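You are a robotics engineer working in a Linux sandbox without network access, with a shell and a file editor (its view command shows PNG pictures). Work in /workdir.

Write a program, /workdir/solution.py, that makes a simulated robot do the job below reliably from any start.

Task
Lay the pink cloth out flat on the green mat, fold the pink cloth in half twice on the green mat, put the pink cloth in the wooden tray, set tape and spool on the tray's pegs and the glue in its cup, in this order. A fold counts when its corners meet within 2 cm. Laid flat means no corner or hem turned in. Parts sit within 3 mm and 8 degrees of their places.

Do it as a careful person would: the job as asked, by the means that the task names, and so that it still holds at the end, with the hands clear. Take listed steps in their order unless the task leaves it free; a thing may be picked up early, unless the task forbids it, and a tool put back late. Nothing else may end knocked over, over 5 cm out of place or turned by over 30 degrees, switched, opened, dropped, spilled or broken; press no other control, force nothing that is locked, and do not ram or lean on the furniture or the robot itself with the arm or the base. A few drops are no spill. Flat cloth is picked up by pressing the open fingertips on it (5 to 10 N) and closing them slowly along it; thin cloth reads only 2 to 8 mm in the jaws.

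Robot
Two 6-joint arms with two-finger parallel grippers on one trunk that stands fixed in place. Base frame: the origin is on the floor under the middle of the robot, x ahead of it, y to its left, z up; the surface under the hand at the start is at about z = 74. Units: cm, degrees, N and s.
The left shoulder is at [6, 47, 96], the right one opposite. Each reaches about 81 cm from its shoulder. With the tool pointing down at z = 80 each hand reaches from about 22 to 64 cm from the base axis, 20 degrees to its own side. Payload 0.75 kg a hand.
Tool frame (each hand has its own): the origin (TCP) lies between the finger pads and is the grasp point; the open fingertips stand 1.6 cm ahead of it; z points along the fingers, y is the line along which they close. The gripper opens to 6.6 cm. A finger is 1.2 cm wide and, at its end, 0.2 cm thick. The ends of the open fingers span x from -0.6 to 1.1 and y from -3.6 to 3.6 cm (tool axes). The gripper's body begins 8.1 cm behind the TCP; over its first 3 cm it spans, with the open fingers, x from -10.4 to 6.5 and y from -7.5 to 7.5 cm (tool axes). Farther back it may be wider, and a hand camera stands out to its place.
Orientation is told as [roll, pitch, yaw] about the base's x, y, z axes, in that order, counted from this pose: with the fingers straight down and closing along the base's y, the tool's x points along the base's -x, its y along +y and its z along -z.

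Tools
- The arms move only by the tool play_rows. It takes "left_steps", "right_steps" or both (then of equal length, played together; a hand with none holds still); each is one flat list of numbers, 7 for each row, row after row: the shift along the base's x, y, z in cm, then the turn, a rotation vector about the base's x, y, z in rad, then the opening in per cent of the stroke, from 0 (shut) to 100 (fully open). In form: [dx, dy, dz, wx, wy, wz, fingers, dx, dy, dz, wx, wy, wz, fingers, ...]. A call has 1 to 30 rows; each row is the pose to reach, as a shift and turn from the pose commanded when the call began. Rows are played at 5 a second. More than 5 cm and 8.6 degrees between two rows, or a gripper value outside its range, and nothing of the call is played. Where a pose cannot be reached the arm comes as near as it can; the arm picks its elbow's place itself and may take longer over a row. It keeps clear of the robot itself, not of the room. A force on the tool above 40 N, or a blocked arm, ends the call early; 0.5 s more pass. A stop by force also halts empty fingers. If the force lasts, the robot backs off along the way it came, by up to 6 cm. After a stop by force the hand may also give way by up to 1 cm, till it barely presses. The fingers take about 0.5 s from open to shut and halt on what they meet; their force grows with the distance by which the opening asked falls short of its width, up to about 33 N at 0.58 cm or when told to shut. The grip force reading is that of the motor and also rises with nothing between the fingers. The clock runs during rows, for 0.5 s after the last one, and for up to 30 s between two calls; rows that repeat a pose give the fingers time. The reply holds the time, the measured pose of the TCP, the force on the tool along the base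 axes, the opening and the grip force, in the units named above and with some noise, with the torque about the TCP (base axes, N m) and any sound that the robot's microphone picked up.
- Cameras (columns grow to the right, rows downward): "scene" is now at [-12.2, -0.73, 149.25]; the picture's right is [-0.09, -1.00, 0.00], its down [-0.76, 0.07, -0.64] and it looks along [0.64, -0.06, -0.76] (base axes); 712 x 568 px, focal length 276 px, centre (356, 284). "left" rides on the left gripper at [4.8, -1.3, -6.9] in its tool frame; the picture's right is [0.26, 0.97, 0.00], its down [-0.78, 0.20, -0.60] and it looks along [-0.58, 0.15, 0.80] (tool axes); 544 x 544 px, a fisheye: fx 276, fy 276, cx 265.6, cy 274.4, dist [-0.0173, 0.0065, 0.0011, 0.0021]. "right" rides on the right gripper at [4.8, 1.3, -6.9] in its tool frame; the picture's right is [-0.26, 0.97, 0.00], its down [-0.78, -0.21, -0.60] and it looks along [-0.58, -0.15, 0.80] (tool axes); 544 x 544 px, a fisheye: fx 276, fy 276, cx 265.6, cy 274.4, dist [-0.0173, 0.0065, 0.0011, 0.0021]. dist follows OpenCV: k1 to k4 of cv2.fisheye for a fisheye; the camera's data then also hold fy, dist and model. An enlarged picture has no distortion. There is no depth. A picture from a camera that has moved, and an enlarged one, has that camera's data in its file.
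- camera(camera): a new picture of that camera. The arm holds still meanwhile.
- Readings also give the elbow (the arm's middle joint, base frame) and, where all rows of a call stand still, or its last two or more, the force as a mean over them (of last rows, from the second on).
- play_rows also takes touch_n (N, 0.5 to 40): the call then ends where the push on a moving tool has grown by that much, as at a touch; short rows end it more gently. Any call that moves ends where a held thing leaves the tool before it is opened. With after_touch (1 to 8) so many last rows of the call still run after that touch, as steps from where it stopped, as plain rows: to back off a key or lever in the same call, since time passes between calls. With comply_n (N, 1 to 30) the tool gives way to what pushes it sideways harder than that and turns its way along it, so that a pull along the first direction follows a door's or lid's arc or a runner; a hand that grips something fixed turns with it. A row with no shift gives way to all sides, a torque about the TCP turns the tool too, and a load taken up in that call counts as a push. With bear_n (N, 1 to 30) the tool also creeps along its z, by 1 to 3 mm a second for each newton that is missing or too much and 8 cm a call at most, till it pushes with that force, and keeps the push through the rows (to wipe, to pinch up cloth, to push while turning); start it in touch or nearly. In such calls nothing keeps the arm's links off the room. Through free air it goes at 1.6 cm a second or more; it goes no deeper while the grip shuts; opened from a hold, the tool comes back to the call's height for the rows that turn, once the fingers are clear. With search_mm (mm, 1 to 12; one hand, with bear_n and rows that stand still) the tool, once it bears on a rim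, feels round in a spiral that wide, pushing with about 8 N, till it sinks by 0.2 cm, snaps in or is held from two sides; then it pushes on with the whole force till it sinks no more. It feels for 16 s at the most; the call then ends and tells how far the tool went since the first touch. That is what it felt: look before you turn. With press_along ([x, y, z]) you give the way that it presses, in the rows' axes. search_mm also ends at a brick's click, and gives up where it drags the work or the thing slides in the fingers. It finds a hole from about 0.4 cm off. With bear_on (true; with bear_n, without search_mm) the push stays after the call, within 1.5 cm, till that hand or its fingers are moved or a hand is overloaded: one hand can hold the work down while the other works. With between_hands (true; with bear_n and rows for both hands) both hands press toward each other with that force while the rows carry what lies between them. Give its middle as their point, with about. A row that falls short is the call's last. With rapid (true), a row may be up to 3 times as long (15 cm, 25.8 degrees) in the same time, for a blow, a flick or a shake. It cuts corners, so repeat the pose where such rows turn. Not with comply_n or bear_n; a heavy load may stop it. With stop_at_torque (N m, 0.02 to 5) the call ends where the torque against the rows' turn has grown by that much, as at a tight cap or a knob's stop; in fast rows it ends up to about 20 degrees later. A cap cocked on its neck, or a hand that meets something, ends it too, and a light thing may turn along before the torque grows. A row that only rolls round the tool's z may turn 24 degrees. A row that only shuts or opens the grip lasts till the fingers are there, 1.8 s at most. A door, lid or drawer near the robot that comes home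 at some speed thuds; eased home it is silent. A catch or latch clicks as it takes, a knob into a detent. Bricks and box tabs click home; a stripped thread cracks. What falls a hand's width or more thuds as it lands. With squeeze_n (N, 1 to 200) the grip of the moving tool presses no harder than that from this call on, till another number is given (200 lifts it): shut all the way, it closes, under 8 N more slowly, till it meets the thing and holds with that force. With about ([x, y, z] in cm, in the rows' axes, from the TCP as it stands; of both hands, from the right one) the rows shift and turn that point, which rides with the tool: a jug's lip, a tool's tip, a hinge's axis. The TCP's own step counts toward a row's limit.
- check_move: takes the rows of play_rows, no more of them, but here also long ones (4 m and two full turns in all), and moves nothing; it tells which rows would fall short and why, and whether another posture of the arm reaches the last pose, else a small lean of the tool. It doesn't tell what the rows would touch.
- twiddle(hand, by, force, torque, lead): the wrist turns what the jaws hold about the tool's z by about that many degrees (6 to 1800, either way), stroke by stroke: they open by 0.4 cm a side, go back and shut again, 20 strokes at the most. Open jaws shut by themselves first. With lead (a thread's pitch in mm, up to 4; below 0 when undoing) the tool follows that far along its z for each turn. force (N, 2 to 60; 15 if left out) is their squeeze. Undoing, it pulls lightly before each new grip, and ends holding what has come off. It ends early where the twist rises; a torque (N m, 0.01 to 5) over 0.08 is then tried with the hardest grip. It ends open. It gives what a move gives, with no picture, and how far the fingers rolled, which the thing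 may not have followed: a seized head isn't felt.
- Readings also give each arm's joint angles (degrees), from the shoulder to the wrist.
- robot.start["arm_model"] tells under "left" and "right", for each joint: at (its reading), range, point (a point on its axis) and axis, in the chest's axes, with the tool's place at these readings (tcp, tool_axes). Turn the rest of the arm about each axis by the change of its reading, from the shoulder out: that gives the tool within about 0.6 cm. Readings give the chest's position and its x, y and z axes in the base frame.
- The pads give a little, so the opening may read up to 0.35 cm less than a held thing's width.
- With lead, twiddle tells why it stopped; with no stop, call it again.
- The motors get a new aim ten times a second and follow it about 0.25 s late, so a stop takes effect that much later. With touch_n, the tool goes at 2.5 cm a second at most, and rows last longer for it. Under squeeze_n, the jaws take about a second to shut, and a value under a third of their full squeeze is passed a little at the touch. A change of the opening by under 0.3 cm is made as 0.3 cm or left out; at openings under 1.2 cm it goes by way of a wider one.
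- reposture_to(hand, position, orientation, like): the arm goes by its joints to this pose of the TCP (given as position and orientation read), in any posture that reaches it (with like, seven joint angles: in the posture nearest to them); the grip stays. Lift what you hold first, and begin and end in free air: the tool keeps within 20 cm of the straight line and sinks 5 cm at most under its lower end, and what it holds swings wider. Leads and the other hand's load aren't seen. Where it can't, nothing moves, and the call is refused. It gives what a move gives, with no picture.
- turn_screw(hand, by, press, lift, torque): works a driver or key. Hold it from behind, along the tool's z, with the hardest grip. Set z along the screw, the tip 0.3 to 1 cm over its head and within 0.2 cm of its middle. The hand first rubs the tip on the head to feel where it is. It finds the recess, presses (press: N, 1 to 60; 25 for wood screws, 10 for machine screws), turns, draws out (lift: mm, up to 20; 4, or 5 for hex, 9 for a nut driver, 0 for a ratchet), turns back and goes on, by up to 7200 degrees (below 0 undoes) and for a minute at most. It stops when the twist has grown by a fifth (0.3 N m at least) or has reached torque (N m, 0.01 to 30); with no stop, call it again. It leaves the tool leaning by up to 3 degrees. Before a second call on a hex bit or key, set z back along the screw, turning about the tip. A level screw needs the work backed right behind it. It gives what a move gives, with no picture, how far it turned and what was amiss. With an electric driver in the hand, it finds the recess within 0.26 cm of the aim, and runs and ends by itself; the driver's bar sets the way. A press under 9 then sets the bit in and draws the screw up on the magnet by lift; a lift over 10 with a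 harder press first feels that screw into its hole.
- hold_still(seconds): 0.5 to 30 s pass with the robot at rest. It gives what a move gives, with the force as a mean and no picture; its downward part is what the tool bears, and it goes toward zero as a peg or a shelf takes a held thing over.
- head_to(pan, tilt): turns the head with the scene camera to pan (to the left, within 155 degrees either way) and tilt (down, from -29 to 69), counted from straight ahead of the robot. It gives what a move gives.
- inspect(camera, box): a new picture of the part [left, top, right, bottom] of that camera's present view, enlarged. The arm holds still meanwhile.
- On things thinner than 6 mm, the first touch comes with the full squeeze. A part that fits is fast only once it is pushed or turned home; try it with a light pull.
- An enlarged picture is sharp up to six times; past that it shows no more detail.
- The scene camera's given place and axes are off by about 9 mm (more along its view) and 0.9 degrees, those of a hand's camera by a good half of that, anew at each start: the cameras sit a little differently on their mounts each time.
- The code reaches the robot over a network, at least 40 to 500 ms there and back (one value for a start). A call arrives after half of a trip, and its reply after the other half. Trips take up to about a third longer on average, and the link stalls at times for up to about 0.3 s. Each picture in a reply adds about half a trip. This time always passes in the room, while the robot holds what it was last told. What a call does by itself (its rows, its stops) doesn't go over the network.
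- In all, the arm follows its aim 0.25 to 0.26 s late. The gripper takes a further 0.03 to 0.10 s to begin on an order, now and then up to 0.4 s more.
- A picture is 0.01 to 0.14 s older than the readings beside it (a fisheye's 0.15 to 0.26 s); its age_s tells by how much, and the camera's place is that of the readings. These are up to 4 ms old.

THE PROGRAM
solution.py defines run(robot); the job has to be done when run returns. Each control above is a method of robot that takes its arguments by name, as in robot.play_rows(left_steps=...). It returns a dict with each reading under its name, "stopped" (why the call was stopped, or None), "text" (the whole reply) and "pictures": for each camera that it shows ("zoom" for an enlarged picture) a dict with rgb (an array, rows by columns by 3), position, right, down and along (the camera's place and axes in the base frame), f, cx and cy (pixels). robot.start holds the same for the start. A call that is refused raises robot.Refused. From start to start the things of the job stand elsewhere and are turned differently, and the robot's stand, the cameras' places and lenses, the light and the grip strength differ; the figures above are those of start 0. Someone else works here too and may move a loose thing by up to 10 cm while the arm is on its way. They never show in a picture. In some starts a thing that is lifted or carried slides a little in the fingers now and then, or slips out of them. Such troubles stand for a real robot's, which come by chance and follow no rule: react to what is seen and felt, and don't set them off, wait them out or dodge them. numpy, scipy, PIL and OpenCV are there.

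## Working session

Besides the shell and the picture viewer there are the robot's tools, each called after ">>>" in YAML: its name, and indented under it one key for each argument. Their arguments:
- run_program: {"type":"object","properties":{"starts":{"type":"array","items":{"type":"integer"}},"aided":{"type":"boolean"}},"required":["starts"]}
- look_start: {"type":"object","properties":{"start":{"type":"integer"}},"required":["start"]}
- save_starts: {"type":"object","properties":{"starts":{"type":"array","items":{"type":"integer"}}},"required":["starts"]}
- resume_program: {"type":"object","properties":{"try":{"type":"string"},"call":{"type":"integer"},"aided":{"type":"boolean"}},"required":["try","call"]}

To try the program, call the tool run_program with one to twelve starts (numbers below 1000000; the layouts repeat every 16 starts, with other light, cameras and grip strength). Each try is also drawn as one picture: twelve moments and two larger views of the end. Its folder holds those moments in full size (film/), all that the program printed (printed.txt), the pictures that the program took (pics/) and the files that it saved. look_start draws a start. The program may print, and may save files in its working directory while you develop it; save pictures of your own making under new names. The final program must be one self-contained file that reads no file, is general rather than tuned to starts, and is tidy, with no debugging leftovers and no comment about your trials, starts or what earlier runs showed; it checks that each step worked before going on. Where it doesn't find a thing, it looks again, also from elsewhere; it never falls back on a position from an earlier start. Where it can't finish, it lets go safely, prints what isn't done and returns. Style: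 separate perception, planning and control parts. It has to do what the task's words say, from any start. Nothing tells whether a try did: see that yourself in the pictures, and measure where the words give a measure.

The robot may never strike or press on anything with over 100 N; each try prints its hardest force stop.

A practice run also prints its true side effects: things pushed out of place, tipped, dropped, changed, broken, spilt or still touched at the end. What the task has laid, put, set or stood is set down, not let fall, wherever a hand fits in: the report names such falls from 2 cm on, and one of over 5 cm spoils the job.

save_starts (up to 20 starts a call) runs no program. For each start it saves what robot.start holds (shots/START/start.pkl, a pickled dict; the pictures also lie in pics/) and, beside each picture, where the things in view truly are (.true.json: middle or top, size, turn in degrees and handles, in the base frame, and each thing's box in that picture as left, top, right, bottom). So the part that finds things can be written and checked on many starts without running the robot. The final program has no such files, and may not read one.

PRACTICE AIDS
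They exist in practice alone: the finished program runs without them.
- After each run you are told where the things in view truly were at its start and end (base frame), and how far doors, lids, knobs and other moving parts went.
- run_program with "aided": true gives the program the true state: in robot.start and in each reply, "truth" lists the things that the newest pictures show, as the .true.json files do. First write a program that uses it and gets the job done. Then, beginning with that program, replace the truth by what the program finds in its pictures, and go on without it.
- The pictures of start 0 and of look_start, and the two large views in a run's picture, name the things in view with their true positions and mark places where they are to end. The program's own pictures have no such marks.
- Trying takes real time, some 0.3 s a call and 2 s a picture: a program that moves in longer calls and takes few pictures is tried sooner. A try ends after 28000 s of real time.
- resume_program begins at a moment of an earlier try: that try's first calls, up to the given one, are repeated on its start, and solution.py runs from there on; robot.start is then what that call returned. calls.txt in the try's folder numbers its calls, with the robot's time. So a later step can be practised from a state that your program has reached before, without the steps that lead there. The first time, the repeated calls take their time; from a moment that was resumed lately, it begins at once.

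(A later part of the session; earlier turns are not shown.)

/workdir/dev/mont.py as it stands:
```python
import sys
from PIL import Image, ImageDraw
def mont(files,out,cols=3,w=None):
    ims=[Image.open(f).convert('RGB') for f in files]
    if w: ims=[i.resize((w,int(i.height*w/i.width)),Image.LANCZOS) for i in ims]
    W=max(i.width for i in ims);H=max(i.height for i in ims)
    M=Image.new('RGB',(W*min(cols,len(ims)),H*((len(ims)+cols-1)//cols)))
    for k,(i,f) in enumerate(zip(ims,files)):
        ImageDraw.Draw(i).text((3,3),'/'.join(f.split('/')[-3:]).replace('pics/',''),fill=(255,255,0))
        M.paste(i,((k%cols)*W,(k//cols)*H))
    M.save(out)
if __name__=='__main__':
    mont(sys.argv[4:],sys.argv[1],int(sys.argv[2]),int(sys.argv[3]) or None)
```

```bash
cd /workdir; python3 dev/brief.py runs/142_start*; grep -v "  look " runs/142_start0/log.txt | cut -c1-200 | head -70
```

```text
== runs/142_start0 001:0.26 
  [21 30s] HEAP Lb-[4.22,6.61] 008:0.26 Lb-[4.18,6.61] 015:0.29 Lb-[4.22,6.61] <gave up cloth SystemError('no take works')> end 172s
== runs/142_start1 001:0.29 
  [21 25s] HEAP Lb-[4.23,6.59] 008:0.31 <STOP r9 (left hand): changed by as much as w> <STOP r9 (left hand): changed by as much as w> Lb+ trail 013:0.32 Rb-[0.18,4.21] 020:0.32 Rp+ find_end 021:0.45 Rb-[0.17,4.21] 028:0.48 Rb-[0.17,4.19] 035:0.45 Rb-[0.17,4.14] 042:0.40 Rb-[0.17,4.24] 049:0.37 <spreading: the hand found no hold> 050:0.38 
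  [193 385s] HEAP Rb+ trail 053:0.37 Lb-[4.19,0.21] 060:0.39 <STOP r10 (left hand): changed by as much as > Lb+ find_end 063:0.27 Rb+ 070:0.35 Rb+ <spreading: the hands hold the cloth too clos> 075:0.56 <gave up cloth SystemError('time')> end 627s
== runs/142_start10 001:0.33 
  [21 28s] HEAP Lb-[4.19,6.59] 008:0.33 Lb-[4.22,6.59] 015:0.30 <STOP r10 (left hand): changed by as much as > Lb+ trail 020:0.36 Rb-[0.27,4.22] 027:0.38 Rb-[0.27,4.19] 034:0.38 Rb-[0.27,4.22] 041:0.39 Rb-[0.27,4.24] 048:0.41 <spreading: the hand found no hold> 049:0.44 
  [182 376s] HEAP Rb-[6.14,4.16] 056:0.46 Rb-[6.14,4.22] 063:0.44 Rb+ trail 066:0.34 <SHORT left [44.61  6.41 76.12] [42.78  4.7  > Lb-[4.22,0.14] 073:0.33 Lb+ find_end 076:0.46 <STOP r12 (right hand): changed by as much as> Rb+ 081:0.28 Lp+ <spreading: the hands hold the cloth too clos> 082:0.38 <gave up cloth SystemError('time')> end 692s
== runs/142_start11 001:0.30 
  [21 32s] HEAP Lb-[4.18,6.59] 008:0.30 <STOP r11 (left hand): changed by as much as > <STOP r9 (left hand): changed by as much as w> <STOP r11 (left hand): changed by as much as > Lb-[4.21,6.59] 015:0.32 <STOP r8 (left hand): changed by as much as w> <STOP r9 (left hand): changed by as much as w> Lb-[4.21,6.59] <gave up cloth SystemError('no take works')> end 189s
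== runs/142_start13 001:0.28 
  [21 26s] HEAP Lb+ trail 006:0.33 Rb+ find_end 013:0.35 Lb+ 016:0.53 Rb+ <spreading: the hands hold the cloth too clos> 021:0.47 
  [114 240s] HEAP Rb-[6.21,0.0] 026:0.45 Lb-[4.16,1.4] 033:0.43 Rb-[4.16,4.22] 040:0.44 Lb+ trail 045:0.28 Rb-[0.22,4.22] 052:0.28 Rb+ trail 057:0.26 Lb+ find_end 060:0.44 Rb-[0.18,4.2] 067:0.48 Rp+ 068:0.44 Rb-[0.18,4.19] 075:0.43 Rb-[0.18,4.2] 082:0.42 Rb+ 085:0.40 Lb+ 088:0.69 089:0.72 FLAT=6.75F(19.0) <gave up cloth SystemError('time')> end 827s
== runs/142_start2 001:0.32 
  [21 28s] HEAP Lb+ trail 004:0.35 Rb-[0.17,4.19] 011:0.34 Rb-[0.17,4.24] 018:0.34 Rp+ find_end 019:0.42 Rb-[0.17,4.19] 026:0.44 Rp+ 027:0.24 Rb-[0.18,4.14] 034:0.26 Rb-[0.18,4.16] 041:0.26 Rb+ 044:0.25 Lb-[4.14,0.15] 051:0.28 Lb-[4.2,0.15] 058:0.29 Lb-[4.16,0.15] 065:0.30 Lb-[4.16,0.15] 072:0.32 <spreading: the hand found no hold> 073:0.34 <gave up cloth SystemError('time')> end 611s
== runs/142_start4 001:0.30 
  [21 24s] HEAP Lb+ trail 004:0.51 Rb+ find_end 007:0.53 008:0.54 
  [57 116s] END LpRp-[0.0,0.18] <spreading: a corner is not in the hand> 009:0.52 
  [65 144s] END LpRp+ 010:0.70 FLAT=8.91F(11.3) 
  [77 187s] HEAP Lb-[4.21,6.23] 017:0.69 <SHORT left [44.47 13.26 76.12] [46.6  16.24 > <SHORT left [46.93 17.16 76.72] [43.49 12.57 > Lb-[4.18,6.23] 024:0.65 Lb+ trail 027:0.37 Rb+ find_end 030:0.58 031:0.61 FLAT=11.52F(4.5) 
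  [159 360s] HEAP Rb-[6.23,4.18] 038:0.59 Rb-[6.23,4.25] 045:0.58 <SHORT left [56.55 12.77 76.12] [58.63 16.3  > <SHORT left [58.53 16.88 76.72] [55.19 11.65 > Lb-[4.25,4.25] 052:0.55 <STOP r11 (left hand): changed by as much as > Lb-[4.21,4.25] 059:0.54 <spreading: the hand found no hold> 060:0.54 
  [255 537s] HEAP Rb-[6.19,4.18] 067:0.53 Lb-[4.18,4.18] 074:0.51 Rb-[4.18,4.18] 081:0.50 Lb-[4.21,4.18] 088:0.49 <spreading: the hand found no hold> 089:0.49 <gave up cloth SystemError('time')> end 715s
== runs/142_start5 001:0.31 
  [21 29s] HEAP Lb+ trail 008:0.43 Rb+ find_end 013:0.53 014:0.55 
  [72 141s] END LpRp+ 015:0.74 FLAT=6.72F(16.2) 
  [84 180s] END <SHORT left [44.88 14.53 76.12] [46.39 16.76 > <SHORT left [47.14 18.32 76.72] [45.11 15.36 > <SHORT left [43.41 13.73 76.12] [45.49 16.78 > <SHORT left [45.82 17.5  76.72] [42.62 12.81 > LbRb+ 030:0.99 FLAT=0.97F(32.7) 
  [137 310s] END LbRb+ 041:0.98 FLAT=0.62T(34.1) 042:0.98 
  [182 402s] fold_once LbRb+ flip 050:0.55 056:0.50 F1=0.34(1.2) rot 057:0.50 F1=0.46(1.3) LbRb-[4.22,4.26] <folding: a corner is not in the hand> 070:0.44 F1=2.20(2.0) <starting over with the cloth: the cloth does> 071:0.44 <gave up cloth SystemError('time')> end 570s
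== runs/142_start6 001:0.28 
  [21 29s] HEAP <SHORT left [49.94 19.83 76.38] [50.53 22.46 > Lb+ trail 008:0.38 Rb+ find_end 013:0.68 014:0.70 FLAT=12.73F(21.0) 
  [73 151s] END <STOP r10 (left hand): changed by as much as > <STOP r3 (left hand): passed its limit at 43 > <spreading: r3 (left hand): passed its limit > 017:0.70 FLAT=13.23F(19.2) 
  [88 186s] END LbRb+ 028:0.84 FLAT=4.18F(29.9) 
  [135 321s] END LbRb-[4.24,4.23] <spreading: a corner is not in the hand> 037:0.86 FLAT=3.71F(29.7) 
  [160 368s] END LbRb-[4.21,4.19] <spreading: a corner is not in the hand> 050:0.85 FLAT=3.24F(27.6) 
  [189 420s] HEAP <STOP r7 (left hand): changed by as much as w> Lb+ trail 055:0.34 Rb-[0.16,4.19] 062:0.35 Rb-[0.16,4.15] 069:0.35 Rb+ find_end 074:0.30 Rb-[0.16,4.19] 081:0.37 Rb+ 084:0.32 Rb+ 091:0.27 Rb-[0.18,4.24] 098:0.25 Rb+ 103:0.35 104:0.39 <gave up cloth SystemError('time')> end 882s
== runs/142_start7 001:0.22 
  [21 28s] HEAP Lb+ trail 008:0.27 Rb-[0.26,4.16] 015:0.27 Rb+ trail 020:0.24 Lb-[4.21,0.23] 027:0.24 Lb-[4.21,0.23] 034:0.25 Lp+ trail 035:0.24 Rb-[0.29,4.19] 042:0.26 Rb+ find_end 045:0.37 Lb-[4.21,0.23] 052:0.40 Lp+ 053:0.26 Lb-[4.24,0.23] 060:0.27 <STOP r3 (left hand): passed its limit at 40 > <spreading: r3 (left hand): passed its limit > 062:0.31 <gave up cloth SystemError('time')> end 582s
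== runs/142_start8 001:0.31 
  [21 26s] HEAP Lb+ trail <SHORT left [ 27. -13. 123.] [ 27.6  -14.31 1> 004:0.41 Rb-[0.15,4.22] 011:0.40 Rp+ find_end 012:0.47 Rb+ 015:0.32 Lb-[4.22,0.15] 022:0.34 Lp+ 023:0.32 Lb+ <spreading: the hands hold the cloth too clos> 026:0.31 
  [138 308s] HEAP Rb-[6.2,4.19] 033:0.33 Lb+ trail 036:0.28 Rb+ find_end 043:0.60 Lb-[4.19,0.19] 050:0.58 <SHORT left [52.43 14.65 76.65] [50.1  11.68 > <STOP r4 (left hand): passed its limit at 42 > <spreading: r4 (left hand): passed its limit > 054:0.59 
  [244 545s] HEAP Lb-[4.22,6.17] 061:0.58 <SHORT left [52.28 14.15 76.65] [49.83 10.81 > Lb-[4.19,6.17] 068:0.55 Lb+ trail 071:0.26 Rb+ find_end 076:0.70 077:0.72 FLAT=6.79F(17.1) <gave up cloth SystemError('time')> end 740s
== runs/142_start9 001:0.30 
  [21 27s] HEAP Lb+ trail 004:0.37 <STOP r9 (right hand): changed by as much as > Rb-[0.22,4.19] 011:0.36 Rb-[0.22,4.25] 018:0.35 Rp+ trail 019:0.24 020:0.26 Lb-[4.22,6.23] 027:0.24 <SHORT right [45.37 -5.81 76.78] [46.86 -8.27> Rb-[4.22,4.19] 034:0.23 Rb+ trail 041:0.30 042:0.33 Rb-[4.22,4.25] 049:0.33 Lb+ trail 052:0.29 Rb-[0.22,4.19] 059:0.30 Rb+ find_end 062:0.48 Lb+ 065:0.40 Rb-[0.15,4.19] 072:0.41 Rb-[0.15,4.25] 079:0.40 Rb-[0.15,4.22] 086:0.43 Rp+ 087:0.29 Rb-[0.15,4.19] 094:0.32 Rb+ 097:0.57 098:0.59 <gave up cloth SystemError('time')> end 849s
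[20 30s] SURVEY Frame(origin=array([ 54.65, -46.08]), yaw=np.float64(-0.04676859270959885)) [('tape', array([-9.42,  0.96]), ([29.1, -37.7, 74.8], 0)), ('spool', array([-8.72, -0.65]), ([29.8, -47.5, 
[20 30s] calibrated Frame(origin=array([47.58, -9.36]), yaw=0.0) [-1.42  0.64] [5, 5] {'left': 0.0, 'right': 0.0}
[21 30s] STAGE find_diagonal [6.61, 6.61]
[28 52s]      mouth d002_mouth.jpg aside -1.0 depth -0.3
[30 56s]      slid [('l', 132, array([-0.09,  0.33,  0.16]))]
[31 56s]      bite left d003_bite.jpg cover 0.1 tail 6.3 true tail 7.6 out 2.0 z 0.4 tipz -0.04 want 3.00
[33 58s]      mouth d004_mouth.jpg aside 2.1 depth 0.5
[35 64s]      slid [('l', 133, array([-0.21, -0.06,  0.48]))]
[36 64s]      bite left d005_bite.jpg cover 0.1 tail 5.3 true tail 5.9 out 0.2 z 1.1 tipz 0.28 want 3.00
[38 66s]      mouth d006_mouth.jpg aside 0.6 depth 0.4
[40 71s]      slid [('l', 133, array([0.13, 0.42, 0.3 ]))]
[41 71s]      bite left d007_bite.jpg cover 0.1 tail 4.2 true tail 5.2 out 0.8 z 1.0 tipz 0.10 want 3.00
[41 71s]   take [('left', 'B-36/192', array([47.66, 24.76]), 283, 0, 2.4)] -> False [4.22, 6.61]
[52 102s]      mouth d009_mouth.jpg aside -0.8 depth -0.9
[54 107s]      slid [('l', 43, array([-0.06, -0.01,  0.59]))]
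[55 107s]      bite left d010_bite.jpg cover 0.3 tail 0.9 true tail -0.2 out 1.3 z 4.1 tipz 0.39 want 3.00
[57 110s]      mouth d011_mouth.jpg aside 0.4 depth -0.3
[59 115s]      slid [('l', 43, array([-0.06,  0.03,  0.38]))]
[60 115s]      bite left d012_bite.jpg cover 0.1 tail 0.7 true tail -0.7 out 0.9 z 3.6 tipz 0.18 want 3.00
[62 118s]      mouth d013_mouth.jpg aside 0.1 depth 0.1
[64 123s]      slid [('l', 43, array([-0.24,  0.04,  0.33]))]
[65 123s]      bite left d014_bite.jpg cover 0.1 tail 0.5 true tail -0.6 out 0.5 z 3.7 tipz 0.14 want 3.00
[65 123s]   take [('left', 'B+45/-76', array([46.47, 29.22]), 14, 0, 2.0)] -> False [4.18, 6.61]
[75 151s]      mouth d016_mouth.jpg aside 0.0 depth 0.1
[77 156s]      slid [('l', 41, array([0.02, 0.04, 0.55]))]
[78 156s]      bite left d017_bite.jpg cover 0.1 tail 2.0 true tail 3.9 out 2.0 z -0.2 tipz 0.35 want 3.00
[80 158s]      mouth d018_mouth.jpg aside -0.0 depth 0.7
[82 164s]      slid [('l', 41, array([-0.04,  0.01,  0.49]))]
[83 164s]      bite left d019_bite.jpg cover 0.2 tail 4.6 true tail 2.2 out 2.5 z -0.2 tipz 0.30 want 3.00
[85 166s]      mouth d020_mouth.jpg aside 1.2 depth 1.6
[87 172s]      slid [('l', 38, array([ 0.19, -0.19,  0.53]))]
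[88 172s]      bite left d021_bite.jpg cover 0.1 tail 1.2 true tail 2.6 out 3.5 z -0.2 tipz 0.34 want 3.00
[88 172s]   take [('left', 'B+45/-74', array([42.57, 32.56]), 15, 0, 2.9)] -> False [4.22, 6.61]
[88 172s] gave up cloth SystemError('no take works')
[88 172s] real time 301
```

```bash
cd /workdir; python3 dev/mont.py /tmp/m.png 8 235 $(ls runs/142_start0/d0{02,03,04,05,06,07,09,10,11,12,16,17,18,19,20,21}_*.jpg runs/142_start2/d0{05,06,07,08,09,10,12,13,14,15,20,21,22,23,28,29}_*.jpg runs/142_start5/d0{58,59,60,61,62,63,64,65,66,67,68,69}_*.jpg runs/142_start6/d0{29,30,31,32}_*.jpg)
```

```text
(no output)
```

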